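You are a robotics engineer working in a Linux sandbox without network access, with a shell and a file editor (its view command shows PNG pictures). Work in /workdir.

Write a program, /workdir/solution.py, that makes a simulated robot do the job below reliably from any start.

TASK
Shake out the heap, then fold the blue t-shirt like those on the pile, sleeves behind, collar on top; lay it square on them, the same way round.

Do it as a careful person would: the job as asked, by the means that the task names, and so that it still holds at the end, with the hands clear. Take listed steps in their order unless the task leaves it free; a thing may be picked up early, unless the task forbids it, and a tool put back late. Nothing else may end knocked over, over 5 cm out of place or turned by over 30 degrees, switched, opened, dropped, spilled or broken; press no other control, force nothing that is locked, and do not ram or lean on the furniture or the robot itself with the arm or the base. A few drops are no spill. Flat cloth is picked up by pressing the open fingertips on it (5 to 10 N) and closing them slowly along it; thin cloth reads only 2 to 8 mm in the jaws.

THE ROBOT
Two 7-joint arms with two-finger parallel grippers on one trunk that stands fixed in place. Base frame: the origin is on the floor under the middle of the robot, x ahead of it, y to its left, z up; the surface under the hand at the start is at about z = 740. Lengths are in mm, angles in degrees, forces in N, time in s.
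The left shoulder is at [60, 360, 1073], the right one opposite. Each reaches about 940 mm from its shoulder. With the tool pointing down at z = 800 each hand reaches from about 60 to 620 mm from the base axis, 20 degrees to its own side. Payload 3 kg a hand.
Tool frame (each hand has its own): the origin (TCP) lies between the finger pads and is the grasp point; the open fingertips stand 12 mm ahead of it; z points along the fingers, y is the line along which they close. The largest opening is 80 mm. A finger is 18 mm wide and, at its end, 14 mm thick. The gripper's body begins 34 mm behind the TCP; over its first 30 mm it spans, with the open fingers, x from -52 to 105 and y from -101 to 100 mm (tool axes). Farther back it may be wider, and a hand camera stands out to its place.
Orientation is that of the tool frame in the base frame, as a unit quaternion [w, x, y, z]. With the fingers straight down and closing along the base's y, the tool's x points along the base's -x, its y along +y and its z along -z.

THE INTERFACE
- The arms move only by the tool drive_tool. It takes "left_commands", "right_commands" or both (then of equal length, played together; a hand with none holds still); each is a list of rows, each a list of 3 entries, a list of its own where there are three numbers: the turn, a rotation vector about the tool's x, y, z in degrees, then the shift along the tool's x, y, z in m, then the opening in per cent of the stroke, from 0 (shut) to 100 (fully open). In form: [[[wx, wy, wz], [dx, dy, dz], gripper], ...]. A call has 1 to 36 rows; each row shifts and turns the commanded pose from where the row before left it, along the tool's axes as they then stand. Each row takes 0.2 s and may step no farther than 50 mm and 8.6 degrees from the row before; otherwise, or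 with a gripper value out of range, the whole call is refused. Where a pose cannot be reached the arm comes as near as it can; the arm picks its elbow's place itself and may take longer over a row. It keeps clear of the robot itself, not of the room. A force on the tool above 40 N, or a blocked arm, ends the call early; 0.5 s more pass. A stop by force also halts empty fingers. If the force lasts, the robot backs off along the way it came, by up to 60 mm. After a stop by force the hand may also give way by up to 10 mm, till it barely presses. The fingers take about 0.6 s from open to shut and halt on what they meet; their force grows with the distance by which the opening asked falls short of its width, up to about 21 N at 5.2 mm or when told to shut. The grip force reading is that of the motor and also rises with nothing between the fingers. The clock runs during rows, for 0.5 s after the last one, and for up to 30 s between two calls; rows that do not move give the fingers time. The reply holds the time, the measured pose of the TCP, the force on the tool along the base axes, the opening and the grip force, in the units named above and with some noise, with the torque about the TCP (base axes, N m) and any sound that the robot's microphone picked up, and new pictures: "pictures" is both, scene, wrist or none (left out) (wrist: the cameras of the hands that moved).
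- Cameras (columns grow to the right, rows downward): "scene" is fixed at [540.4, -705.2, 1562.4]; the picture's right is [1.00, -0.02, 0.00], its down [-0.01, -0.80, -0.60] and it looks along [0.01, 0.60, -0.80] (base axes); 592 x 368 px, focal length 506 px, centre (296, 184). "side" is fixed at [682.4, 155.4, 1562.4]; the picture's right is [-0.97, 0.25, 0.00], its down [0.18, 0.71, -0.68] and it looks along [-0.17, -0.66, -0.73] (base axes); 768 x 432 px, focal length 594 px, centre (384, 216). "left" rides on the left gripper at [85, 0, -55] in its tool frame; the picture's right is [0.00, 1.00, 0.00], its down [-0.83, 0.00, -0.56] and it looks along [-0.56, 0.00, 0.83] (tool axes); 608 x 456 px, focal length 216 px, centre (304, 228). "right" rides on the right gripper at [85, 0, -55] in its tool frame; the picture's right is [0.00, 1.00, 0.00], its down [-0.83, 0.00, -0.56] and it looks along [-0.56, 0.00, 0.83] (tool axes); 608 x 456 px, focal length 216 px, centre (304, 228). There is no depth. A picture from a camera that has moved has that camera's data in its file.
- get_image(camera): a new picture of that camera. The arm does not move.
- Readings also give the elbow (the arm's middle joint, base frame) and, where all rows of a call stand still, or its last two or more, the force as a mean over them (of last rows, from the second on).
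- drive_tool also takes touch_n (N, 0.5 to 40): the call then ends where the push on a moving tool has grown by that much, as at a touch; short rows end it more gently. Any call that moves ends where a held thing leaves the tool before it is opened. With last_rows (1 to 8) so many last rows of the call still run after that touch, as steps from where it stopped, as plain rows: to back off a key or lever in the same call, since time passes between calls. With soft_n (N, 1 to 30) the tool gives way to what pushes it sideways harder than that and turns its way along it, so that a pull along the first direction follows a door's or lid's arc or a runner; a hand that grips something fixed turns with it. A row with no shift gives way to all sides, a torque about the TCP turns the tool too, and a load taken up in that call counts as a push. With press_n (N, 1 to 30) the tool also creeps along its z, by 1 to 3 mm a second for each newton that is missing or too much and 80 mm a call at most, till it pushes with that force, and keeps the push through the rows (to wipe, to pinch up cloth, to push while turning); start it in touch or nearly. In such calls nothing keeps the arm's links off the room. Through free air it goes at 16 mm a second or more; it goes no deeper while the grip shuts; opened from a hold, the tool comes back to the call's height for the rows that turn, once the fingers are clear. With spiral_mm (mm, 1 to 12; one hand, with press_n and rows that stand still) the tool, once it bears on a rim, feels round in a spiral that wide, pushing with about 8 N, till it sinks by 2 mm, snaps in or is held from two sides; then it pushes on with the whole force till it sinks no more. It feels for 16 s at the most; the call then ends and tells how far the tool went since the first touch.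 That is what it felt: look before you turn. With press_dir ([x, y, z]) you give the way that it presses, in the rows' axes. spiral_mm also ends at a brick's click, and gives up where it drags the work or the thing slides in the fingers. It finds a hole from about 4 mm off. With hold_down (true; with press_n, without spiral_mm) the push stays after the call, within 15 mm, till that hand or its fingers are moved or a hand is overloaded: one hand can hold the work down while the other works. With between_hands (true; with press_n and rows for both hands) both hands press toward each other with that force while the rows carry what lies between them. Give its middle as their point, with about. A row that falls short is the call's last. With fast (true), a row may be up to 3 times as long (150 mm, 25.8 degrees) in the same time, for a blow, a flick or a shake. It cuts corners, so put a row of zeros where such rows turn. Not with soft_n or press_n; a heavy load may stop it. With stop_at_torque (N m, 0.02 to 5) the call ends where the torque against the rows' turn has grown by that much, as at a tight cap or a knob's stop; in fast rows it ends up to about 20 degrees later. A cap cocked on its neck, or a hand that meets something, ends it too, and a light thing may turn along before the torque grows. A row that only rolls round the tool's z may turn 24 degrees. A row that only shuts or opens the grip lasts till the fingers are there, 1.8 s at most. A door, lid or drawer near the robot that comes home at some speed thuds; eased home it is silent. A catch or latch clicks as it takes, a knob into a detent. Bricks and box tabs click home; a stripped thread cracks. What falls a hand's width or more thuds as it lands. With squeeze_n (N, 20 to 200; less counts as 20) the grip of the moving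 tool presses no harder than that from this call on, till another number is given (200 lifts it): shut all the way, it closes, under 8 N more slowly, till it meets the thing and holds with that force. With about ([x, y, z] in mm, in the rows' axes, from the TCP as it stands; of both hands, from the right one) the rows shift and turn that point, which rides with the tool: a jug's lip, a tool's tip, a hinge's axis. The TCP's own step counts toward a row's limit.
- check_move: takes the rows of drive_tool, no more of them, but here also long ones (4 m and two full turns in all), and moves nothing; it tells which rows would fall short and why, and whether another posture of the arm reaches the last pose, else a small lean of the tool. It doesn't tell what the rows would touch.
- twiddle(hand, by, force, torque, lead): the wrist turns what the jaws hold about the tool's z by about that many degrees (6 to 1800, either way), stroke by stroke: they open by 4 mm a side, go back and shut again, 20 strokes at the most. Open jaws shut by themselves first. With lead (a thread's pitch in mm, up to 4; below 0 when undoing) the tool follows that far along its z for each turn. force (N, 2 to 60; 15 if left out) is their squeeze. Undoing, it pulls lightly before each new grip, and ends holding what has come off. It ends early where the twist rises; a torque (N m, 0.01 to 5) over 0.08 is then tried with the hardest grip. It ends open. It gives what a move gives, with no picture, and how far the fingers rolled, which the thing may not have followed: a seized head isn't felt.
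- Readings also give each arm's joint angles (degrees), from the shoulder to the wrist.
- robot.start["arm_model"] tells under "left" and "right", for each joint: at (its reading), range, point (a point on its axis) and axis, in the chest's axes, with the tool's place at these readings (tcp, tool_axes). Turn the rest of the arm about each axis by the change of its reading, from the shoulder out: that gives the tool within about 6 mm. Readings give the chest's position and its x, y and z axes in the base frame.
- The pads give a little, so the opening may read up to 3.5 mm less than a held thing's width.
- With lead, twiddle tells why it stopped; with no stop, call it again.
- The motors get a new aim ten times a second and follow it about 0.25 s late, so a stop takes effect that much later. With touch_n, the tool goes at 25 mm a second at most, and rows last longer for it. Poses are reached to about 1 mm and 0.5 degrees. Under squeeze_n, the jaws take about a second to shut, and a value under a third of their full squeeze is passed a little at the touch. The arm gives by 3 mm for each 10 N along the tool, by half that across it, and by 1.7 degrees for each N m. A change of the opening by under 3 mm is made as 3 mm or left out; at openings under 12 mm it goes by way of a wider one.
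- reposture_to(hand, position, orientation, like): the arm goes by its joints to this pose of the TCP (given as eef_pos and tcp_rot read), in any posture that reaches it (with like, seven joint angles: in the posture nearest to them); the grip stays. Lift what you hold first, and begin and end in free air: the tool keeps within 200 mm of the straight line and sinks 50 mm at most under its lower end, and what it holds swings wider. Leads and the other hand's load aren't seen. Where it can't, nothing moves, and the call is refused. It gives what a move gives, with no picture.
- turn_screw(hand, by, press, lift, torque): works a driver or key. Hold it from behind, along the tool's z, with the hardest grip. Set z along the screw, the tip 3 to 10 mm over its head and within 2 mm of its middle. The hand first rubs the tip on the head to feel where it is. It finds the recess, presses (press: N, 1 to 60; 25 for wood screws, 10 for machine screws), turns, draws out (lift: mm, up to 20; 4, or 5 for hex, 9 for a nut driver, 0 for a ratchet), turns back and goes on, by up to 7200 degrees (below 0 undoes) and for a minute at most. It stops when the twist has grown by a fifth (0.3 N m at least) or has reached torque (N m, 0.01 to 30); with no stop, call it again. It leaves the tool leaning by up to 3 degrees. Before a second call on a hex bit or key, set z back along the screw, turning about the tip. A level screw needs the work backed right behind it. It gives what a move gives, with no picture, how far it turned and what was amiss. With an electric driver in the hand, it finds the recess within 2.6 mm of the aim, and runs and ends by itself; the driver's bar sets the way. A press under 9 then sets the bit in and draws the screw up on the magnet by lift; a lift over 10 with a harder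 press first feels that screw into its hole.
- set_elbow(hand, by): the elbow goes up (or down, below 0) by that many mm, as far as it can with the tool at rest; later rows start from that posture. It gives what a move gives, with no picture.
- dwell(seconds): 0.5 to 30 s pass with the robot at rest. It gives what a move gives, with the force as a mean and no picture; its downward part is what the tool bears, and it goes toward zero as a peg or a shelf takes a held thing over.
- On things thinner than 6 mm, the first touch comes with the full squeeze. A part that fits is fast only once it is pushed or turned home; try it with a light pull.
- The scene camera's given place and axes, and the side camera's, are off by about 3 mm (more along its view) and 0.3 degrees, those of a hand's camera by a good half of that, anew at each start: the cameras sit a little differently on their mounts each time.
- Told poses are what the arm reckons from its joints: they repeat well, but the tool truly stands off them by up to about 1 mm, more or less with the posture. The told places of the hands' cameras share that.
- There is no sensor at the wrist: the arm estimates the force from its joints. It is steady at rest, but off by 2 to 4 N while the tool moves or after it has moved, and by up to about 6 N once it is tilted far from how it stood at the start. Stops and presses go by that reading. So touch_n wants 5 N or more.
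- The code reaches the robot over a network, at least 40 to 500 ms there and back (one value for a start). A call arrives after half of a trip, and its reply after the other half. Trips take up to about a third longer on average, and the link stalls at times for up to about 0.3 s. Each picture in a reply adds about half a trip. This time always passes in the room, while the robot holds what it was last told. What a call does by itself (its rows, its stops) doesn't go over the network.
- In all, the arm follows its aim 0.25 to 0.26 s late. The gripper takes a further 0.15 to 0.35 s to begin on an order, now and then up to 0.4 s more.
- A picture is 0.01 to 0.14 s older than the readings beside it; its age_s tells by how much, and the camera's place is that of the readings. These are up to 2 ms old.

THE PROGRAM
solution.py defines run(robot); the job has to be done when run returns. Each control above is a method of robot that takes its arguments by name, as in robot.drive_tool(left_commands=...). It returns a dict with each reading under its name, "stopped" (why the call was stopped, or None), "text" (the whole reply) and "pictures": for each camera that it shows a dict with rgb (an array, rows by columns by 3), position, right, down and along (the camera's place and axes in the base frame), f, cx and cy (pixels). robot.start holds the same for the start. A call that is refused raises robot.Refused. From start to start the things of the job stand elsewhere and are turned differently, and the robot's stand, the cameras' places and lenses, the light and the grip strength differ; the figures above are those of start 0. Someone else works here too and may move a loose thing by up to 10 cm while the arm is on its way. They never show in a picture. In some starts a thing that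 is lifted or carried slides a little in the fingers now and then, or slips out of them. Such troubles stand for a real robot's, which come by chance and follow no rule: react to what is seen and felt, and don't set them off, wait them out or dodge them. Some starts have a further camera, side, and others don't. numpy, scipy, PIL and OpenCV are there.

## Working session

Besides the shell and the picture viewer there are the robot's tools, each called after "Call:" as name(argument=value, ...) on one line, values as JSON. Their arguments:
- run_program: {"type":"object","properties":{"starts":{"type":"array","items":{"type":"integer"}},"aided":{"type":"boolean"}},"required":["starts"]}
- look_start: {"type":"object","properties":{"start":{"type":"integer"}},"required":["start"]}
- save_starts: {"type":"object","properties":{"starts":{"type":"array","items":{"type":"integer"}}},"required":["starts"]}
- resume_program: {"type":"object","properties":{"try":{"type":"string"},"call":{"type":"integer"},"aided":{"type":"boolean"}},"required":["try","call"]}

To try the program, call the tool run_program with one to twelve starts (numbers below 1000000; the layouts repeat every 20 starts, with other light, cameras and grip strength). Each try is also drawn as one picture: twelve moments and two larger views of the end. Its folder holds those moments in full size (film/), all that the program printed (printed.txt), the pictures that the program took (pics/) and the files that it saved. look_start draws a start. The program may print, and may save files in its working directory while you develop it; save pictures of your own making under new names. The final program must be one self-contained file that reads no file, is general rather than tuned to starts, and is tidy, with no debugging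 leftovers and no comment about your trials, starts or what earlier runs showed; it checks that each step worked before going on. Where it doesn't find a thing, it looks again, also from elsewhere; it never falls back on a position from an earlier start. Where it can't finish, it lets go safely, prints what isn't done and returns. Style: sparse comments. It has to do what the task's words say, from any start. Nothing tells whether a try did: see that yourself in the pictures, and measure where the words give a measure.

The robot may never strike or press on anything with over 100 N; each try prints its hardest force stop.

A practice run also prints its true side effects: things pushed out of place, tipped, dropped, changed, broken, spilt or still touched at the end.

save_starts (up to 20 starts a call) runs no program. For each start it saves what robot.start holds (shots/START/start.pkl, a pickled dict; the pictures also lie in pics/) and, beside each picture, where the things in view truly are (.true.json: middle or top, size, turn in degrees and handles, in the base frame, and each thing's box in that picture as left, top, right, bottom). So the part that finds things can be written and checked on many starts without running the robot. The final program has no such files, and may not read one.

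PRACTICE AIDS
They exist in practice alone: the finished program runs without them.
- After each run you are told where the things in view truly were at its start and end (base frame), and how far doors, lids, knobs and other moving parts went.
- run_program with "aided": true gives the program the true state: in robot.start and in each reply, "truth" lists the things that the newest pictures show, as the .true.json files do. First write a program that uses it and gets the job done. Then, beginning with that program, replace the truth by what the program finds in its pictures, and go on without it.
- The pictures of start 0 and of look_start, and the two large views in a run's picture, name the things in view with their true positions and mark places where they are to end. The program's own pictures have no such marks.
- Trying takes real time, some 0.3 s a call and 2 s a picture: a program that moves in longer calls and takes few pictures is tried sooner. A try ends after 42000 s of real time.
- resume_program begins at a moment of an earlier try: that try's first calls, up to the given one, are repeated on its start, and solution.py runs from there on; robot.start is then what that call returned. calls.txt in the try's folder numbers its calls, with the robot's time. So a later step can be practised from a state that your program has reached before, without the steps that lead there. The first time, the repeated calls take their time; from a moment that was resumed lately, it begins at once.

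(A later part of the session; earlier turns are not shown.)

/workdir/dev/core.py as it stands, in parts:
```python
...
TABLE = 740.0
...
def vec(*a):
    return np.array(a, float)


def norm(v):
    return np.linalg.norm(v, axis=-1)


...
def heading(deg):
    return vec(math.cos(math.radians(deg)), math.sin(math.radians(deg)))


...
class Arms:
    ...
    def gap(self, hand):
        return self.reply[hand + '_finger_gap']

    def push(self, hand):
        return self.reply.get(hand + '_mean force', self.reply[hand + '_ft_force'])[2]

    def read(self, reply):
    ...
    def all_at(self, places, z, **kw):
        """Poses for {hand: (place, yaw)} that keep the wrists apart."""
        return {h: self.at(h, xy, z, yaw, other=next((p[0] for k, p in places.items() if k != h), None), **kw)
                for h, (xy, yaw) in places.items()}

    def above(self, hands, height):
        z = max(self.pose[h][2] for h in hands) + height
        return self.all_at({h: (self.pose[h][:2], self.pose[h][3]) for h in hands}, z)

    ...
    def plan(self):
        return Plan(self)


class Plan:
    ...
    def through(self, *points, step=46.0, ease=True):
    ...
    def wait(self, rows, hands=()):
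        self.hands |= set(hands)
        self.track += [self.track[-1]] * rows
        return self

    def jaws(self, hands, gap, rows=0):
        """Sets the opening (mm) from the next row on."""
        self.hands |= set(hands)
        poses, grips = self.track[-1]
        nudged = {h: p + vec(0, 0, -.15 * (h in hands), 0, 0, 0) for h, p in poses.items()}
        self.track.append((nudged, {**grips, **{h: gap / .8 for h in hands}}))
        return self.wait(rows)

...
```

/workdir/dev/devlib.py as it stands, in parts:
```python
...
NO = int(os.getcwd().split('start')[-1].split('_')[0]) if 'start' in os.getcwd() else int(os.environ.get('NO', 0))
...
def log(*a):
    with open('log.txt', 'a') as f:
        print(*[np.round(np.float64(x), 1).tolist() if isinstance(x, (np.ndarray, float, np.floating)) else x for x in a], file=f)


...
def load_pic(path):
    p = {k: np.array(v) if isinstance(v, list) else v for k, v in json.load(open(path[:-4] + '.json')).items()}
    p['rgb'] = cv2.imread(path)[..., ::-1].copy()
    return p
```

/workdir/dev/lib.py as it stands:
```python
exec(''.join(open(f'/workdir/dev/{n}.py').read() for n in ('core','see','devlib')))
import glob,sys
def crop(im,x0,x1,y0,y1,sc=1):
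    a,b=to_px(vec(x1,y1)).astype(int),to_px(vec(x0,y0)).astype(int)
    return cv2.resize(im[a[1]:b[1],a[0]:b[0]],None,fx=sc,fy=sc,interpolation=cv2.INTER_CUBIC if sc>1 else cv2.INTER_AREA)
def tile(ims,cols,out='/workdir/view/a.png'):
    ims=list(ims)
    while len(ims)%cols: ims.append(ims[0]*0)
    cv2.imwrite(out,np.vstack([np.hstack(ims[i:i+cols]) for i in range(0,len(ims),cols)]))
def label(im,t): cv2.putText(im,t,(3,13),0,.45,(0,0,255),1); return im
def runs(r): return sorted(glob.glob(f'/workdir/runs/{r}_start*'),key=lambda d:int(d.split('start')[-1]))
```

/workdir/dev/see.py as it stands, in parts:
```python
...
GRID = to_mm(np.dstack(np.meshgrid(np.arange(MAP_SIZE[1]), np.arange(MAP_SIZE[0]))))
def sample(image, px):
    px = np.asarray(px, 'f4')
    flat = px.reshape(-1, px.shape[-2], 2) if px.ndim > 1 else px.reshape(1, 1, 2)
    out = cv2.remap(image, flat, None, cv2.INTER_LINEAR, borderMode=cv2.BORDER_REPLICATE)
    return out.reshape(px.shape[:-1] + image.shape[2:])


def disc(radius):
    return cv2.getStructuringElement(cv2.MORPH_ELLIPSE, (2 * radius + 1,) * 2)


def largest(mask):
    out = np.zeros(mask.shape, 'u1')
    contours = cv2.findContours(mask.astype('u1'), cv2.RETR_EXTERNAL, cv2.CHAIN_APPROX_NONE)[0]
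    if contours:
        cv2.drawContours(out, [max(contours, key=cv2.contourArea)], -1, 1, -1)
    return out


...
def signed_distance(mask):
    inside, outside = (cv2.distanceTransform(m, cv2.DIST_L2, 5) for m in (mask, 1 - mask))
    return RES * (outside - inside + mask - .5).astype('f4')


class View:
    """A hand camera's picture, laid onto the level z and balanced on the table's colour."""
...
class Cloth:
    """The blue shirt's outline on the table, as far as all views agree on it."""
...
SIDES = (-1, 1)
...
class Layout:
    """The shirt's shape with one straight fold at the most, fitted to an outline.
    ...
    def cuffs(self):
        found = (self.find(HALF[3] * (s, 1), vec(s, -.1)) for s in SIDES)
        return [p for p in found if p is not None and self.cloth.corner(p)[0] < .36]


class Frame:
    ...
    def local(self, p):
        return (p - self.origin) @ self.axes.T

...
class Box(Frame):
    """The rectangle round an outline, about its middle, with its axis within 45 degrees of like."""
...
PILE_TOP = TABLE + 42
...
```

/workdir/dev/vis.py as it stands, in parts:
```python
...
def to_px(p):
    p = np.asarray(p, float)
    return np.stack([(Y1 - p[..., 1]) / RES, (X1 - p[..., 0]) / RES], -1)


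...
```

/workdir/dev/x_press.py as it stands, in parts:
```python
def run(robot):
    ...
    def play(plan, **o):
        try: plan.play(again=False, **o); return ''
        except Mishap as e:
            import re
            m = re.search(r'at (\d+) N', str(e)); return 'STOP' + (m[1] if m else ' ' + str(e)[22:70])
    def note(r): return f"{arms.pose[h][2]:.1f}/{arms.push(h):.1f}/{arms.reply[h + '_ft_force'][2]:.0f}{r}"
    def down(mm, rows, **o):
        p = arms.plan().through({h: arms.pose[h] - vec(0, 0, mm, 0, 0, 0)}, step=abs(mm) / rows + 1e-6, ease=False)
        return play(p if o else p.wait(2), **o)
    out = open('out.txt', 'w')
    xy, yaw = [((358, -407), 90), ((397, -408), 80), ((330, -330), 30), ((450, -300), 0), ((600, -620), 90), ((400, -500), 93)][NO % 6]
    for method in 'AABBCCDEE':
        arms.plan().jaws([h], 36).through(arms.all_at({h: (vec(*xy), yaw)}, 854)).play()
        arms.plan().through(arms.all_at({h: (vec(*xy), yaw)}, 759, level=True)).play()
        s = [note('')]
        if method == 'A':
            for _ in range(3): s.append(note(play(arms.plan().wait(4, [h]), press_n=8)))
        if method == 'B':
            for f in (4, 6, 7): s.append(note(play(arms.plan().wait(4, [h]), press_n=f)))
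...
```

```bash
cd /workdir; cp dev/final_016.py solution.py; cat runs/017_*/out.txt
```

```text
(358, -407) A [0. 0.] 759.5/0.1/0 752.5/3.9/10 752.5/8.5/10 752.5/8.6/9 jaws 752.7/0.0/0STOP66
(358, -407) A [-0.  0.] 759.0/0.7/1 752.4/2.7/6 752.4/7.9/7 752.4/8.0/8 jaws 753.2/2.0/2STOP89
(358, -407) B [ 0. -0.] 758.8/0.1/0 754.3/0.5/0 752.4/4.9/6 752.4/7.2/8 jaws 752.4/1.5/2STOP74
(358, -407) B [-0.  0.] 758.1/-0.7/-1 752.9/-0.5/-0 752.5/5.8/6 752.5/6.9/6 jaws 752.6/4.2/4
(358, -407) C [-0. -0.] 759.5/0.0/0 752.8/0.2/0STOP stopped in row 13 (right hand): the force on the 752.8/0.3/0 jaws 752.8/0.0/0
(358, -407) C [-0.  0.] 758.7/0.0/0 752.6/-1.4/-1STOP stopped in row 13 (right hand): the force on the 752.6/-1.1/-1 jaws 752.6/-1.4/-1
(358, -407) D [-0. -0.] 759.0/1.2/1 755.3/0.5/0 753.6/0.9/1 752.6/1.7/1 752.6/3.8/4 752.6/8.2/8 752.6/12.7/13 jaws 752.8/0.6/1STOP57
(358, -407) E [-0. -0.] 759.0/0.4/0 752.4/0.0/0STOP40 752.2/8.2/5 jaws 752.6/-1.1/-1STOP46
(358, -407) E [0. 0.] 758.9/-0.2/-0 752.8/5.9/6 752.8/9.7/10 jaws 752.9/0.2/0STOP40
(397, -408) A [0. 0.] 758.8/-0.6/-1 752.4/0.8/0STOP40 752.2/7.7/8 752.2/7.6/6 jaws 752.6/-0.8/-1STOP88
(397, -408) A [0. 0.] 758.8/1.2/1 752.1/1.6/4 752.1/7.2/7 752.1/7.7/7 jaws 752.1/7.4/7
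(397, -408) B [0. 0.] 758.6/0.9/1 755.0/-0.3/-1 752.2/4.9/6 752.2/7.5/10 jaws 753.0/0.7/1STOP58
(397, -408) B [ 0. -0.] 758.7/1.0/1 756.8/1.4/2 753.4/1.7/1 752.2/5.0/6 jaws 752.8/-0.8/-1STOP66
(397, -408) C [-0. -0.] 758.8/0.0/0 752.3/0.4/0STOP stopped in row 13 (right hand): the force on the 752.3/0.5/0 jaws 752.3/0.5/0
(397, -408) C [0. 0.] 758.6/0.0/0 752.3/0.9/1STOP stopped in row 12 (right hand): the force on the 752.4/0.9/1 jaws 752.4/0.0/0
(397, -408) D [-0.  0.] 759.2/-0.4/-0 755.4/-0.5/-0 754.5/0.3/0 753.5/0.6/1 752.4/0.7/0 752.2/4.1/4 752.2/9.2/9 752.1/13.4/13 jaws 752.3/0.7/1STOP78
(397, -408) E [-0.  0.] 758.8/1.2/1 752.3/6.4/6 752.3/8.3/8 jaws 752.3/-0.1/-0STOP53
(397, -408) E [-0.  0.] 760.0/-0.5/-0 752.2/3.5/4 752.2/8.5/9 jaws 752.3/-0.4/-0STOP62
(330, -330) A [-7. -4.] 758.9/-0.8/-1 753.5/5.6/10 753.5/8.1/6 753.5/7.8/7 jaws 753.5/6.8/7
(330, -330) A [-7. -4.] 759.5/0.6/1 753.4/4.6/9 753.4/9.4/9 753.4/9.2/12 jaws 753.3/13.8/14
(330, -330) B [-7. -4.] 759.7/1.7/2 755.7/0.7/1 753.6/2.9/5 753.6/7.5/9 jaws 753.4/0.0/0STOP57
(330, -330) B [-7. -4.] 758.6/-2.2/-2 754.0/0.6/3 754.0/5.2/5 754.0/7.2/8 jaws 754.1/-0.8/-1STOP46
(330, -330) C [-7. -4.] 759.1/-0.6/-1 753.9/1.7/2STOP stopped in row 10 (right hand): the force on the 753.9/0.9/1 jaws 753.9/1.3/1
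(330, -330) C [-7. -4.] 758.4/1.2/1 754.2/0.7/1STOP stopped in row 8 (right hand): the force on the  754.3/0.7/1 jaws 754.3/0.7/1
(330, -330) D [-7. -4.] 758.6/-0.1/-0 754.9/-1.2/-1 754.0/-1.7/-2 753.9/1.5/2 753.8/5.5/5 753.8/9.4/9 753.8/13.2/13 jaws 753.9/-2.2/-2STOP79
(330, -330) E [-7. -4.] 759.7/-0.7/-1 753.7/10.7/10 753.7/8.9/11 jaws 753.9/0.4/0STOP56
(330, -330) E [-7. -4.] 759.2/-0.7/-1 753.6/10.9/11 753.6/7.9/7 jaws 754.1/-2.2/-2STOP66
(450, -300) A [0. 0.] 758.7/1.0/1 752.1/3.0/6 752.1/8.5/10 752.1/7.8/7 jaws 752.1/8.0/8
(450, -300) A [-0. -0.] 759.2/1.6/2 753.8/1.3/1 752.1/6.3/10 752.1/8.5/9 jaws 752.3/0.8/1STOP59
(450, -300) B [-0. -0.] 758.7/0.8/1 754.6/0.4/0 752.2/4.7/6 752.2/6.7/7 jaws 752.2/0.4/0STOP65
(450, -300) B [-0.  0.] 759.2/0.4/0 753.2/0.3/0 752.2/5.9/7 752.2/6.6/7 jaws 752.3/0.3/0STOP40
(450, -300) C [0. 0.] 758.5/1.8/2 752.3/0.7/1STOP stopped in row 13 (right hand): the force on the 752.3/0.7/1 jaws 752.3/0.6/1
(450, -300) C [0. 0.] 758.3/0.7/1 752.0/0.6/1STOP stopped in row 14 (right hand): the force on the 752.1/0.7/1 jaws 752.1/0.5/1
(450, -300) D [-0. -0.] 759.2/0.0/0 755.0/1.1/1 754.1/0.7/1 753.0/-0.1/-0 752.0/1.7/2 752.0/3.9/4 752.0/6.8/6 752.0/9.6/10 752.0/12.4/12 jaws 752.0/6.8/7STOP40
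(450, -300) E [-0.  0.] 758.5/-0.4/-0 752.1/7.2/7 752.1/7.8/8 jaws 752.2/0.5/0STOP54
(450, -300) E [-0. -0.] 758.8/0.0/0 752.2/6.0/6 752.2/7.4/6 jaws 752.1/0.0/0STOP40
(600, -620) A [0. 0.] 760.4/0.3/0 752.4/4.8/10 752.4/8.0/8 752.4/7.6/8 jaws 752.4/10.1/10
(600, -620) A [0. 0.] 759.2/1.6/2 752.4/2.3/3 752.3/7.0/7 752.3/7.7/7 jaws 752.4/5.9/6
(600, -620) B [0. 0.] 759.0/2.5/2 757.3/2.6/2 753.5/2.3/2 752.4/5.6/7 jaws 752.4/8.3/8
(600, -620) B [0. 0.] 759.2/2.1/2 757.3/2.1/2 753.0/2.0/2 752.5/6.2/7 jaws 752.5/6.3/6
(600, -620) C [ 0. -0.] 758.6/1.3/1 752.5/1.8/2STOP stopped in row 13 (right hand): the force on the 752.5/1.8/2 jaws 752.5/1.8/2
(600, -620) C [-0. -0.] 759.2/0.9/1 752.5/2.3/2STOP stopped in row 13 (right hand): the force on the 752.5/2.3/2 jaws 752.5/2.1/2
(600, -620) D [-0.  0.] 758.8/0.8/1 754.5/1.8/2 753.4/2.4/2 752.5/2.4/2 752.4/4.5/5 752.3/7.1/7 752.3/8.8/9 752.3/10.9/11 752.3/12.9/13 jaws 752.8/0.6/1STOP40
(600, -620) E [-0. -0.] 759.1/1.0/1 752.4/3.6/4 752.4/7.9/9 jaws 752.5/1.5/2STOP40
(600, -620) E [0. 0.] 758.9/1.5/2 752.4/5.2/5 752.4/7.8/8 jaws 752.4/8.8/9
(400, -500) A [0. 0.] 758.3/0.4/0 752.3/4.9/11 752.3/7.9/7 752.3/7.8/7 jaws 752.3/7.6/8
(400, -500) A [-0.  0.] 759.0/0.9/1 752.2/3.3/8 752.2/7.9/8 752.2/7.9/8 jaws 752.2/3.4/3STOP46
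(400, -500) B [0. 0.] 758.4/-1.2/-1 752.5/-0.3/1 752.5/5.5/4 752.5/7.0/7 jaws 753.6/0.3/0STOP40
(400, -500) B [-0.  0.] 758.8/-0.6/-1 753.3/-0.6/-1 752.3/5.9/7 752.3/7.0/7 jaws 752.4/-0.7/-1STOP40
(400, -500) C [0. 0.] 759.4/0.1/0 752.3/0.7/1STOP stopped in row 12 (right hand): the force on the 752.4/0.4/0 jaws 752.3/1.2/1
(400, -500) C [ 0. -0.] 759.2/-0.4/-0 752.5/-0.6/-1STOP stopped in row 14 (right hand): the force on the 752.5/-0.7/-1 jaws 752.5/-1.1/-1
(400, -500) D [0. 0.] 758.6/-0.2/-0 755.2/0.6/1 754.3/0.8/1 753.2/0.3/0 752.2/2.3/3 752.2/3.9/4 752.2/7.3/7 752.2/10.8/11 752.2/14.2/14 jaws 752.8/1.0/1STOP86
(400, -500) E [-0. -0.] 759.4/-0.8/-1 752.1/3.0/3 752.1/7.7/7 jaws 752.3/-1.0/-1STOP40
(400, -500) E [-0. -0.] 758.3/-0.1/-0 752.3/6.6/6 752.3/7.8/7 jaws 752.6/-0.2/-0STOP40
```

```bash
cd /workdir; python3 - <<'E'
s=open('/workdir/dev/x_press.py').read()
a=s.index("    xy, yaw = [")
s=s[:a]+'''    xy, yaw = [((450, -300), 0), ((400, -500), 93), ((397, -408), 80), ((358, -407), 90)][NO % 4]
    def ramp(step, lift=0.0):
        p = arms.plan(); p.hands.add(h)
        if lift: p.through({h: arms.pose[h] + vec(0, 0, lift, 0, 0, 0)}, ease=False)
        for k, g in enumerate(np.arange(36 - step, -.1, -step)):
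            poses, grips = p.track[-1]
            p.track.append(({**poses, h: poses[h] + vec(0, 0, .15 * (-1) ** k, 0, 0, 0)}, {**grips, h: g / .8}))
        return p.wait(4)
    skip = set()
    for method in ['lift2.2 r4', 'lift1.2 r4', 'r4', 'lift2.2 r36', 'lift1.2 r6', 'p5 r4'] * 3:
        if method in skip: continue
        arms.plan().jaws([h], 36).through(arms.all_at({h: (vec(*xy), yaw)}, 800)).wait(3).play()
        arms.plan().through(arms.all_at({h: (vec(*xy), yaw)}, 756.5, level=True)).play()
        s = [note('')]
        for _ in range(4):
            s.append(note(play(arms.plan().wait(4, [h]), press_n=7)))
            if arms.push(h) > 5.5: break
        w = method.split()
        r = play(ramp(int(w[-1][1:]), float(w[0][4:]) if w[0][0] == 'l' else 0), **({'press_n': 5} if w[0] == 'p5' else {}))
        if r: skip.add(method)
        print(xy, method, ' '.join(s), 'jaws', note(r), arms.gap(h), file=out, flush=True)
        play(arms.plan().through(arms.above([h], 20)))
'''
open('/workdir/dev/x_press2.py','w').write(s)
import glob,re,collections
c=collections.Counter()
for f in glob.glob('/workdir/runs/01[1-5]_*/log.txt'):
    L=[l for l in open(f) if re.match(r'  #\d',l)]
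    for l,n in zip(L,L[1:]):
        if 'press_n' in l and 'press_n' not in n:
            for m,k in zip(re.finditer(r'([lr]) (\[.*?\]) err',l),re.finditer(r'gap (\S+) j3 \S+ F (\[.*?\])',n)):
                p=eval(m[2]); lean=(p[4]**2+p[5]**2)**.5
                c[(m[1],0 if lean<4 else 10 if lean<15 else 20,min(p[2],760))]+=1
print(sorted(c.items()))
E
cat dev/core.py dev/see.py dev/devlib.py dev/x_press2.py > solution.py
```

```text
[(('l', 0, 752), 2), (('l', 0, 753), 4), (('l', 0, 754), 93), (('l', 0, 755), 73), (('l', 0, 756), 14), (('l', 0, 757), 2), (('l', 0, 760), 8), (('l', 10, 754), 1), (('l', 10, 755), 1), (('l', 10, 756), 3), (('l', 10, 757), 5), (('l', 10, 758), 5), (('l', 10, 759), 16), (('l', 10, 760), 9), (('l', 20, 756), 4), (('l', 20, 757), 9), (('l', 20, 758), 23), (('l', 20, 759), 13), (('l', 20, 760), 7), (('r', 0, 752), 7), (('r', 0, 753), 6), (('r', 0, 754), 113), (('r', 0, 755), 141), (('r', 0, 756), 87), (('r', 0, 757), 28), (('r', 0, 758), 7), (('r', 0, 759), 2), (('r', 10, 755), 3), (('r', 10, 756), 6), (('r', 10, 757), 8), (('r', 10, 758), 6), (('r', 10, 759), 7), (('r', 10, 760), 19), (('r', 20, 756), 7), (('r', 20, 757), 12), (('r', 20, 758), 19), (('r', 20, 759), 9), (('r', 20, 760), 7)]
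```

Call:
run_program(starts=[20,21,22,23], aided=true)

```text
start 20: the program ran to its end; ended at 168 s after 84 calls; force stops 4, the hardest at 40 N; side effects: none; picture: runs/018_start20/film.png
truly, at the start (base frame, mm): blue t-shirt middle [653.0, -291.0, 772.0], its own corners (two of the hem, then the upper outer ends) [[574.0, -295.0, 741.0], [646.0, -286.0, 741.0], [702.0, -389.0, 741.0], [598.0, -214.0, 741.0]], the middle of its top edge [737.0, -313.0, 745.0], 20% lying open; folded pink t-shirt middle [602.0, 95.0, 771.0], turned -100.0 degrees; folded yellow t-shirt middle [604.0, 89.0, 750.0], turned -101.0 degrees
truly, at the end (base frame, mm): blue t-shirt middle [653.0, -291.0, 772.0], its own corners (two of the hem, then the upper outer ends) [[574.0, -295.0, 741.0], [646.0, -286.0, 741.0], [702.0, -389.0, 741.0], [598.0, -214.0, 741.0]], the middle of its top edge [737.0, -313.0, 745.0], 20% lying open; folded pink t-shirt middle [602.0, 95.0, 771.0], turned -100.0 degrees; folded yellow t-shirt middle [604.0, 89.0, 750.0], turned -101.0 degrees

start 21: the program ran to its end; ended at 150 s after 82 calls; force stops 5, the hardest at 62 N; side effects: none; picture: runs/018_start21/film.png
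truly, at the start (base frame, mm): blue t-shirt middle [653.0, -291.0, 772.0], its own corners (two of the hem, then the upper outer ends) [[574.0, -295.0, 741.0], [646.0, -286.0, 741.0], [702.0, -389.0, 741.0], [598.0, -214.0, 741.0]], the middle of its top edge [737.0, -313.0, 745.0], 20% lying open; folded pink t-shirt middle [616.0, 90.0, 771.0], turned -88.0 degrees; folded yellow t-shirt middle [620.0, 92.0, 750.0], turned -89.0 degrees
truly, at the end (base frame, mm): blue t-shirt middle [653.0, -291.0, 772.0], its own corners (two of the hem, then the upper outer ends) [[574.0, -295.0, 741.0], [646.0, -286.0, 741.0], [702.0, -389.0, 741.0], [598.0, -214.0, 741.0]], the middle of its top edge [737.0, -313.0, 745.0], 20% lying open; folded pink t-shirt middle [616.0, 90.0, 771.0], turned -88.0 degrees; folded yellow t-shirt middle [620.0, 92.0, 750.0], turned -89.0 degrees

start 22: the program ran to its end; ended at 184 s after 96 calls; force stops 2, the hardest at 40 N; side effects: none; picture: runs/018_start22/film.png
truly, at the start (base frame, mm): blue t-shirt middle [647.0, -309.0, 772.0], its own corners (two of the hem, then the upper outer ends) [[726.0, -305.0, 741.0], [654.0, -314.0, 741.0], [598.0, -211.0, 741.0], [702.0, -386.0, 741.0]], the middle of its top edge [563.0, -287.0, 745.0], 21% lying open; folded pink t-shirt middle [588.0, 101.0, 771.0], turned -83.0 degrees; folded yellow t-shirt middle [592.0, 107.0, 750.0], turned -84.0 degrees
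truly, at the end (base frame, mm): blue t-shirt middle [647.0, -309.0, 772.0], its own corners (two of the hem, then the upper outer ends) [[726.0, -305.0, 741.0], [654.0, -314.0, 741.0], [598.0, -211.0, 741.0], [702.0, -386.0, 741.0]], the middle of its top edge [563.0, -287.0, 745.0], 21% lying open; folded pink t-shirt middle [588.0, 101.0, 771.0], turned -83.0 degrees; folded yellow t-shirt middle [592.0, 107.0, 750.0], turned -84.0 degrees

start 23: the program ran to its end; ended at 194 s after 96 calls; force stops 2, the hardest at 64 N; side effects: none; picture: runs/018_start23/film.png
truly, at the start (base frame, mm): blue t-shirt middle [647.0, -259.0, 772.0], its own corners (two of the hem, then the upper outer ends) [[726.0, -255.0, 741.0], [654.0, -264.0, 741.0], [598.0, -161.0, 741.0], [702.0, -336.0, 741.0]], the middle of its top edge [563.0, -237.0, 745.0], 21% lying open; folded pink t-shirt middle [589.0, 163.0, 771.0], turned -88.0 degrees; folded yellow t-shirt middle [592.0, 164.0, 750.0], turned -89.0 degrees; washing basket middle [896.0, 141.0, 770.0], turned -92.0 degrees
truly, at the end (base frame, mm): blue t-shirt middle [647.0, -259.0, 772.0], its own corners (two of the hem, then the upper outer ends) [[726.0, -255.0, 741.0], [654.0, -264.0, 741.0], [598.0, -161.0, 741.0], [702.0, -336.0, 741.0]], the middle of its top edge [563.0, -237.0, 745.0], 21% lying open; folded pink t-shirt middle [589.0, 163.0, 771.0], turned -88.0 degrees; folded yellow t-shirt middle [592.0, 164.0, 750.0], turned -89.0 degrees; washing basket middle [896.0, 141.0, 770.0], turned -92.0 degrees
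```

```bash
cd /workdir; cp dev/final_016.py solution.py; cat runs/018_*/out.txt | sort -k3,4 -s | cut -c1-120
```

```text
(450, -300) lift1.2 r4 757.1/1.6/2 752.4/0.9/0 752.4/6.4/6 jaws 752.4/3.6/4 0.0
(450, -300) lift1.2 r4 756.6/3.4/3 753.4/2.9/3 752.6/5.0/7 752.6/6.9/7 jaws 752.6/4.6/4 0.0
(450, -300) lift1.2 r4 756.1/1.0/1 752.6/4.8/9 752.6/7.4/7 jaws 752.6/1.1/1 0.0
(400, -500) lift1.2 r4 756.0/-0.3/-0 752.2/4.8/9 752.2/6.9/6 jaws 752.2/3.8/4 0.0
(400, -500) lift1.2 r4 757.0/0.2/0 752.1/5.0/10 752.1/6.5/4 jaws 752.1/0.2/0 0.0
(400, -500) lift1.2 r4 756.2/0.6/1 752.1/4.6/8 752.1/7.9/8 jaws 752.2/30.4/1STOP40 0.0
(397, -408) lift1.2 r4 756.6/2.1/2 752.5/1.6/1 752.4/5.7/7 jaws 752.4/5.4/5 0.0
(397, -408) lift1.2 r4 756.8/1.8/2 752.7/2.0/1 752.6/6.2/7 jaws 752.6/4.4/4 0.0
(397, -408) lift1.2 r4 756.7/0.8/1 752.2/1.9/2 752.1/6.8/7 jaws 752.1/0.5/0 0.0
(358, -407) lift1.2 r4 757.3/2.9/3 754.0/2.0/2 752.2/5.0/7 752.2/6.7/7 jaws 752.3/3.5/4 0.0
(358, -407) lift1.2 r4 756.4/-0.1/-0 752.5/2.9/5 752.4/7.2/8 jaws 753.1/3.3/3STOP40 0.0
(450, -300) lift1.2 r6 756.2/1.4/1 752.5/1.8/1 752.5/6.3/7 jaws 752.5/4.8/5 0.0
(450, -300) lift1.2 r6 756.6/2.0/2 752.5/1.2/1 752.5/5.9/7 jaws 752.5/2.8/3STOP40 5.4
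(400, -500) lift1.2 r6 757.0/0.2/0 752.1/4.5/9 752.1/6.8/6 jaws 752.2/0.3/0STOP40 23.9
(397, -408) lift1.2 r6 756.5/0.8/1 752.2/1.9/3 752.2/6.8/7 jaws 752.2/5.2/5 0.0
(397, -408) lift1.2 r6 756.8/1.5/2 752.4/1.8/4 752.3/6.1/5 jaws 752.3/1.8/2 0.0
(397, -408) lift1.2 r6 756.8/0.8/1 752.2/3.4/8 752.2/6.5/5 jaws 752.3/1.8/2 0.0
(358, -407) lift1.2 r6 756.7/1.1/1 752.5/2.5/3 752.3/6.1/6 jaws 752.4/2.3/2 0.0
(358, -407) lift1.2 r6 756.4/2.3/2 752.9/1.2/0 752.4/7.6/8 jaws 752.5/0.1/0 0.0
(358, -407) lift1.2 r6 756.7/3.2/3 753.5/3.1/2 752.5/4.9/7 752.5/7.2/6 jaws 752.3/6.5/6 0.0
(450, -300) lift2.2 r36 757.1/1.8/2 752.3/1.1/0 752.3/6.8/6 jaws 752.4/0.8/1 0.0
(450, -300) lift2.2 r36 756.0/1.8/2 752.3/1.8/3 752.3/6.6/7 jaws 752.3/0.9/1 0.0
(450, -300) lift2.2 r36 756.2/0.5/0 752.3/5.5/9 jaws 752.6/1.4/1 0.0
(400, -500) lift2.2 r36 756.9/0.7/1 752.1/3.8/8 752.1/7.3/7 jaws 752.1/0.8/1 0.0
(400, -500) lift2.2 r36 756.9/0.0/0 751.9/5.8/10 jaws 751.8/-0.1/-0 0.0
(400, -500) lift2.2 r36 757.3/-0.2/-0 752.0/5.1/9 752.0/6.4/4 jaws 753.1/-0.1/-0 0.0
(397, -408) lift2.2 r36 757.0/1.7/2 752.2/1.7/3 752.2/6.6/8 jaws 752.3/0.8/1 0.0
(397, -408) lift2.2 r36 756.4/1.3/1 752.0/1.6/4 752.0/6.7/7 jaws 752.1/1.1/1 0.0
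(397, -408) lift2.2 r36 757.1/1.4/1 752.4/1.8/4 752.3/7.3/8 jaws 753.3/1.9/2 0.0
(358, -407) lift2.2 r36 756.4/2.8/3 753.2/1.7/1 752.4/6.0/7 jaws 752.9/1.2/1 0.0
(358, -407) lift2.2 r36 757.2/0.7/1 752.3/3.4/7 752.3/6.9/7 jaws 752.4/0.2/0 0.0
(358, -407) lift2.2 r36 756.5/0.2/0 752.4/3.5/6 752.3/7.2/9 jaws 752.8/-0.6/-1 0.0
(450, -300) lift2.2 r4 756.6/-0.5/-0 752.5/5.0/8 752.5/7.3/7 jaws 753.0/0.5/1 0.0
(450, -300) lift2.2 r4 756.9/-0.1/-0 752.5/3.3/7 752.5/6.6/7 jaws 752.5/1.4/1 0.0
(450, -300) lift2.2 r4 756.2/2.4/2 752.4/2.2/3 752.4/6.4/6 jaws 753.2/2.8/3 0.0
(400, -500) lift2.2 r4 755.8/0.6/1 752.1/5.0/7 752.1/7.6/7 jaws 753.0/-0.0/-0 0.0
(400, -500) lift2.2 r4 756.1/-0.7/-1 752.0/5.5/10 752.0/7.7/7 jaws 753.0/-0.1/0 0.0
(400, -500) lift2.2 r4 756.3/0.7/1 752.0/5.2/9 752.0/7.5/8 jaws 752.0/-0.4/-0STOP40 27.9
(397, -408) lift2.2 r4 756.2/1.0/1 752.0/3.2/6 752.0/6.8/7 jaws 752.1/1.8/2 0.0
(397, -408) lift2.2 r4 757.0/0.3/0 752.3/3.5/5 752.3/6.9/7 jaws 752.5/0.1/0 0.0
(397, -408) lift2.2 r4 756.2/2.4/2 752.2/2.0/4 752.2/7.2/8 jaws 752.2/1.1/1 0.0
(358, -407) lift2.2 r4 756.6/2.1/2 753.4/2.4/2 752.3/4.5/8 752.3/6.8/7 jaws 752.4/0.2/0 0.0
(358, -407) lift2.2 r4 756.6/1.8/2 752.5/1.2/4 752.4/6.5/7 jaws 752.5/0.9/1 0.0
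(358, -407) lift2.2 r4 757.1/2.1/2 753.5/2.8/4 752.3/5.0/7 752.3/6.9/7 jaws 753.5/2.4/2 0.0
(450, -300) p5 r4 756.5/1.0/1 752.3/2.9/4 752.3/6.4/6 jaws 752.3/4.8/5 0.0
(450, -300) p5 r4 756.7/0.4/0 752.3/3.1/6 752.3/6.7/6 jaws 752.3/1.7/2STOP40 27.8
(400, -500) p5 r4 756.3/-0.2/-0 752.0/4.9/9 752.0/8.0/9 jaws 752.0/4.3/4 0.0
(400, -500) p5 r4 756.7/0.0/0 752.0/4.4/8 752.0/7.5/7 jaws 752.1/3.8/4STOP62 0.0
(397, -408) p5 r4 756.1/0.6/1 752.2/4.5/7 752.2/7.2/7 jaws 752.2/4.9/4 0.0
(397, -408) p5 r4 756.3/0.4/0 752.4/2.4/1STOP40 752.2/7.2/7 jaws 752.2/5.0/5 0.0
(397, -408) p5 r4 756.2/1.0/1 752.5/2.1/4 752.5/6.3/6 jaws 752.3/4.9/5 0.0
(358, -407) p5 r4 756.3/2.9/3 753.8/3.1/3 752.5/5.5/5 752.5/6.5/6 jaws 752.5/4.7/6 0.0
(358, -407) p5 r4 756.7/0.5/0 752.2/3.7/8 752.2/6.7/7 jaws 752.2/4.8/5 0.0
(358, -407) p5 r4 756.5/1.8/2 752.8/0.8/0 752.3/6.3/6 jaws 752.3/4.5/5 0.0
(400, -500) r4 756.0/-0.1/-0 752.1/5.8/10 jaws 752.0/11.2/11 0.0
(397, -408) r4 756.1/1.9/2 752.3/2.4/5 752.3/6.6/7 jaws 752.6/-0.1/-0STOP40 35.1
(450, -300) r4 756.7/0.4/0 752.3/1.9/0STOP40 752.3/6.5/6 jaws 752.3/0.7/1STOP40 20.0
(358, -407) r4 756.7/2.1/2 753.4/1.7/2 752.3/5.5/5 752.3/7.2/8 jaws 752.3/1.6/2STOP64 27.7
(400, -500) r4 757.0/-0.4/-0 752.2/5.1/9 752.2/7.2/7 jaws 752.1/1.4/1STOP40 0.0
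```

```bash
cd /workdir; cat > dev/t_pads.py <<'E'
exec(open('/workdir/dev/lib.py').read())
import re,collections
rows=[];ims=[]
for d in [d for r in sys.argv[1:] for d in runs(r)]:
    snaps=sorted(glob.glob(d+'/m*.png')); L=[l for l in open(d+'/log.txt') if re.match(r'  #\d',l)]
    masks=[]
    for f in snaps:
        im=cv2.imread(f); m=largest(cv2.morphologyEx(((im==(0,0,255)).all(-1)|(im[...,0]>1.3*im[...,2]+10)).astype('u1'),cv2.MORPH_CLOSE,disc(1))); masks.append(signed_distance(m))
    kinds=[os.path.basename(f)[4:-4] for f in snaps]
    order=[i for i,k in enumerate(kinds) if k!='flat' and not(k=='layout' and kinds[i+1:i+2]==['heap']) and not(k=='end' and i==len(kinds)-1)]
    P=[l for l,n in zip(L,L[1:]) if 'press_n' in l and 'press_n' not in n]
    if len(P)!=len(order): continue
    for l,i in zip(P,order):
        for m in re.finditer(r'([lr]) (\[.*?\]) err \[.*?\] gap (\S+)',l):
            p=vec(*eval(m[2])); th=math.radians(norm(p[4:])); clear=p[2]-TABLE-12*math.cos(th)-9*math.sin(th)
            pads=np.array([p[:2]+s*(float(m[3])/2+7)*heading(p[3]+90) for s in SIDES]); o=np.sort(sample(masks[i],to_px(pads)))
            rows.append((round(clear,1),kinds[i],m[1],o.round().tolist(),d[-13:]))
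rows.sort(); print(len(rows))
for r in rows[:22]: print(r)
for lo,hi in ((-99,-12),(-12,-8),(-8,-4),(-4,0),(0,4),(4,99)):
    c=[r[0] for r in rows if lo<=r[3][0]<hi]; print(lo,hi,len(c),sum(x<1.2 for x in c),collections.Counter(r[1] for r in rows if lo<=r[3][0]<hi).most_common())
E
python3 dev/t_pads.py 009 010 011 012 013 014 015; python3 - <<'E'
exec(open('/workdir/dev/lib.py').read())
d='/workdir/runs/016_start93018/pics/'
tile([label(cv2.resize(cv2.imread(d+f+'.png'),None,fx=.8,fy=.8),f) for f in ('027_right','028_left','028_right')],3)
E
```

```text
705
(np.float64(0.0), 'layout', 'l', [4.0, 12.0], '/014_start794')
(np.float64(0.0), 'layout', 'l', [7.0, 11.0], '015_start1046')
(np.float64(0.0), 'layout', 'r', [3.0, 5.0], '/011_start338')
(np.float64(0.0), 'layout', 'r', [7.0, 13.0], '/014_start929')
(np.float64(0.0), 'layout', 'r', [9.0, 10.0], '015_start1091')
(np.float64(0.0), 'layout', 'r', [10.0, 12.0], '/011_start436')
(np.float64(0.0), 'layout', 'r', [11.0, 12.0], '/011_start436')
(np.float64(0.0), 'layout', 'r', [11.0, 14.0], '/013_start482')
(np.float64(0.0), 'layout', 'r', [13.0, 15.0], '/011_start293')
(np.float64(0.8), 'crosswise', 'l', [-16.0, 6.0], '015_start1091')
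(np.float64(0.8), 'layout', 'r', [10.0, 12.0], '/014_start762')
(np.float64(1.0), 'layout', 'l', [1.0, 3.0], '015_start1091')
(np.float64(1.0), 'layout', 'l', [5.0, 11.0], '015_start1185')
(np.float64(1.0), 'layout', 'l', [9.0, 10.0], '/013_start704')
(np.float64(1.0), 'layout', 'r', [-42.0, 3.0], '015_start1135')
(np.float64(1.0), 'layout', 'r', [7.0, 10.0], '015_start1113')
(np.float64(1.0), 'layout', 'r', [7.0, 15.0], '015_start1209')
(np.float64(1.0), 'layout', 'r', [11.0, 13.0], '/014_start910')
(np.float64(1.0), 'layout', 'r', [12.0, 12.0], '015_start1157')
(np.float64(1.1), 'dragged', 'l', [6.0, 7.0], '/014_start896')
(np.float64(1.6), 'strip', 'l', [-18.0, 1.0], '015_start1091')
(np.float64(1.6), 'strip', 'r', [-21.0, 13.0], '/011_start462')
-99 -12 476 2 [('side', 179), ('layout', 112), ('half', 90), ('strip', 73), ('crosswise', 18), ('heap', 2), ('end', 2)]
-12 -8 28 0 [('strip', 10), ('crosswise', 6), ('side', 4), ('dragged', 3), ('half', 3), ('layout', 2)]
-8 -4 23 0 [('dragged', 6), ('heap', 6), ('layout', 5), ('strip', 4), ('crosswise', 2)]
-4 0 65 0 [('heap', 32), ('layout', 25), ('dragged', 7), ('side', 1)]
0 4 61 2 [('dragged', 34), ('heap', 19), ('layout', 8)]
4 99 47 16 [('layout', 22), ('dragged', 17), ('heap', 7), ('side', 1)]
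```

View /workdir/view/a.png

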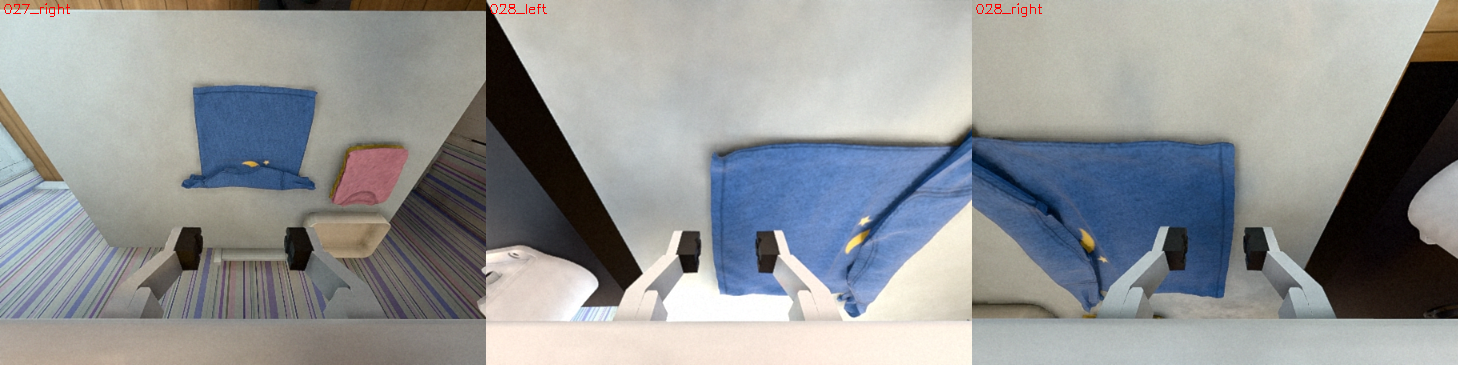

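```bash
cd /workdir; cat > dev/t_crease.py <<'E'
exec(open('/workdir/dev/lib.py').read())
import re
ims=[]
class V2(View):
    def __init__(s,f):
        im=cv2.imread(f); bad=((im==(0,0,255)).all(-1)|(im==(0,255,0)).all(-1)).astype('u1')
        s.rgb=cv2.inpaint(im,bad,2,cv2.INPAINT_TELEA)[...,::-1]; s.seen=(GRID[...,1]<330)&(GRID[...,0]>230)&(GRID[...,0]<800)&(GRID[...,1]>-450)
        tone=np.log(cv2.GaussianBlur(s.rgb.astype('f4'),(0,0),.6)+4)
        pool=tone[s.seen&(GRID[...,1]<280)][::7]; pool=pool[pool[:,1]>=max(np.percentile(pool[:,1],(75,97))-(0,.25))]
        r,g,b=np.moveaxis(tone-np.median(pool,0),-1,0); s.light=(r+g+b)/3; s.blue=s.seen&(b-r>.32); s.yellow=(r-b>.55)&(g-b>.4)&(r>-.75)
def strip_of(d):
    fs=sorted(glob.glob(d+'/m*strip.png'))
    if fs: return [Cloth(V2(f)) for f in fs]
    out=[]
    for f in sorted(glob.glob(d+'/pics/*right.png')):
        p=load_pic(f)
        if p['position'][2]<1220: continue
        try: c=Cloth(View(p)); b=Box(c.edge,0)
        except Exception: continue
        if b.size[0]>390 and np.ptp(b.local(c.edge)[:,1])<215 and not(out and norm(out[-1].centre-c.centre)<2): out.append(c)
    return out
for d in [d for r in sys.argv[1:] for d in runs(r)]:
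    fs=sorted(glob.glob(d+'/m*end.png'))
    view=V2(fs[-1]) if fs else View(load_pic(sorted(glob.glob(d+'/pics/*left.png'))[-1]),PILE_TOP+10)
    cloth=Cloth(view); box=Box(cloth.edge,0)
    plain=(cloth.distance<-8)&(box.local(GRID)[...,0]<box.size[0]/2-75)&(cv2.dilate(view.yellow.astype('u1'),disc(4))==0)
    light=np.where((cloth.distance<-2)&(cv2.dilate(view.yellow.astype('u1'),disc(3))==0),view.light,-9).astype('f4')
    w=(light>-9).astype('f4'); sm=lambda s:cv2.GaussianBlur(light*w,(0,0),s)/(cv2.GaussianBlur(w,(0,0),s)+1e-6)
    dark=sm(5)-sm(1.2)
    W=[]
    for c in strip_of(d):
        b=Box(c.edge,0); p=b.local(c.edge); W.append([round(np.ptp(p[abs(p[:,0]-u)<5,1])) for u in (-120,0,b.size[0]/2-30)])
    print(d.split('/')[-1],[int((plain&(dark>t)).sum()) for t in (.05,.08,.12)],'strip',W,'end w',round(box.size[1]))
    im=np.clip(view.rgb*(200/np.percentile(view.rgb[view.seen],80)),0,255).astype('u1')[...,::-1].copy(); im[plain&(dark>.08)]=(0,0,255)
    o=box.origin.round(-1); ims.append(label(crop(im,o[0]-140,o[0]+140,o[1]-130,o[1]+130,1.4),d.split('start')[-1]))
tile(ims,9)
E
python3 dev/t_crease.py 014 015 016; cp view/a.png view/b.png; python3 - <<'E'
exec(open('/workdir/dev/lib.py').read())
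os.chdir('/tmp'); d='/workdir/runs/016_start20481/pics/'; ims=[]; low=[]
fs=sorted(glob.glob(d+'*.png'))
for n in (103,126,148,168,189,209,229):
    v=View(load_pic(d+'%03d_right.png'%n)); c=Cloth(v); L=Layout(c)
    nxt=[f for f in fs if int(os.path.basename(f)[:3])>n]; p=load_pic(nxt[0])
    tcp=p['position']+np.array([-85*(-.829*p['down']-.559*p['along'])+55*(-.559*p['down']+.829*p['along'])])[0]
    im=v.rgb[...,::-1].copy(); cv2.circle(im,tuple(to_px(tcp[:2]).round().astype(int).tolist()),6,(0,0,255),2)
    ims.append(label(crop(im,200,780,-620,-20,.8),'%d e%.0f c%d'%(n,L.error,len(L.cuffs()))))
    low.append(crop(View(load_pic(nxt[1])).rgb[...,::-1].copy(),280,640,-720,-120,.8))
cv2.imwrite('/workdir/view/a.png',np.vstack([np.hstack(ims),np.hstack(low)]))
E
```

```text
014_start739 [440, 106, 1] strip [[177, 173, 146]] end w 186
014_start745 [445, 163, 51] strip [[160, 169, 137]] end w 173
014_start762 [518, 80, 0] strip [[170, 174, 136]] end w 182
014_start794 [448, 86, 0] strip [[175, 182, 140]] end w 182
014_start801 [430, 144, 51] strip [[165, 155, 127]] end w 179
014_start827 [364, 48, 0] strip [[184, 178, 152]] end w 185
014_start852 [503, 146, 51] strip [[172, 166, 142]] end w 186
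014_start860 [488, 161, 21] strip [[154, 170, 142], [154, 172, 140]] end w 171
014_start896 [508, 133, 4] strip [[179, 185, 154]] end w 192
014_start910 [571, 236, 72] strip [[174, 182, 158]] end w 191
014_start929 [455, 92, 0] strip [[160, 172, 138]] end w 175
014_start958 [512, 152, 46] strip [[176, 180, 148]] end w 187
015_start1003 [562, 123, 0] strip [[172, 178, 132]] end w 188
015_start1024 [419, 78, 1] strip [[176, 182, 144]] end w 181
015_start1046 [389, 140, 1] strip [[180, 178, 158], [168, 178, 140]] end w 183
015_start1068 [406, 94, 1] strip [[172, 182, 156]] end w 197
015_start1091 [580, 212, 46] strip [[171, 161, 135]] end w 189
015_start1113 [573, 191, 43] strip [[178, 180, 138]] end w 191
015_start1135 [386, 90, 2] strip [[174, 178, 142]] end w 196
015_start1157 [719, 305, 79] strip [[173, 165, 127]] end w 178
015_start1160 [548, 190, 20] strip [[159, 155, 133]] end w 173
015_start1185 [521, 54, 9] strip [[184, 190, 154]] end w 190
015_start1209 [477, 132, 24] strip [[168, 168, 130]] end w 176
015_start1239 [432, 86, 19] strip [[158, 164, 142]] end w 180
016_start20481 [335, 37, 0] strip [[160, 145, 121], [183, 183, 133]] end w 190
016_start31742 [500, 89, 5] strip [[170, 178, 164], [164, 164, 122], [176, 174, 144]] end w 192
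016_start45307 [620, 212, 68] strip [[161, 155, 163]] end w 177
016_start58910 [491, 101, 6] strip [[156, 154, 114], [179, 182, 138]] end w 181
016_start67232 [325, 30, 0] strip [[176, 184, 154]] end w 186
016_start71554 [700, 327, 96] strip [[182, 168, 112]] end w 184
016_start88676 [364, 17, 0] strip [[172, 182, 158]] end w 187
016_start93018 [508, 121, 1] strip [[171, 173, 135]] end w 178
016_start104360 [627, 278, 34] strip [[172, 157, 115], [168, 157, 131]] end w 166
016_start215786 [356, 67, 0] strip [[164, 164, 136]] end w 173
016_start326471 [448, 27, 3] strip [[157, 155, 131]] end w 170
016_start437997 [431, 116, 14] strip [[170, 164, 116]] end w 179
```

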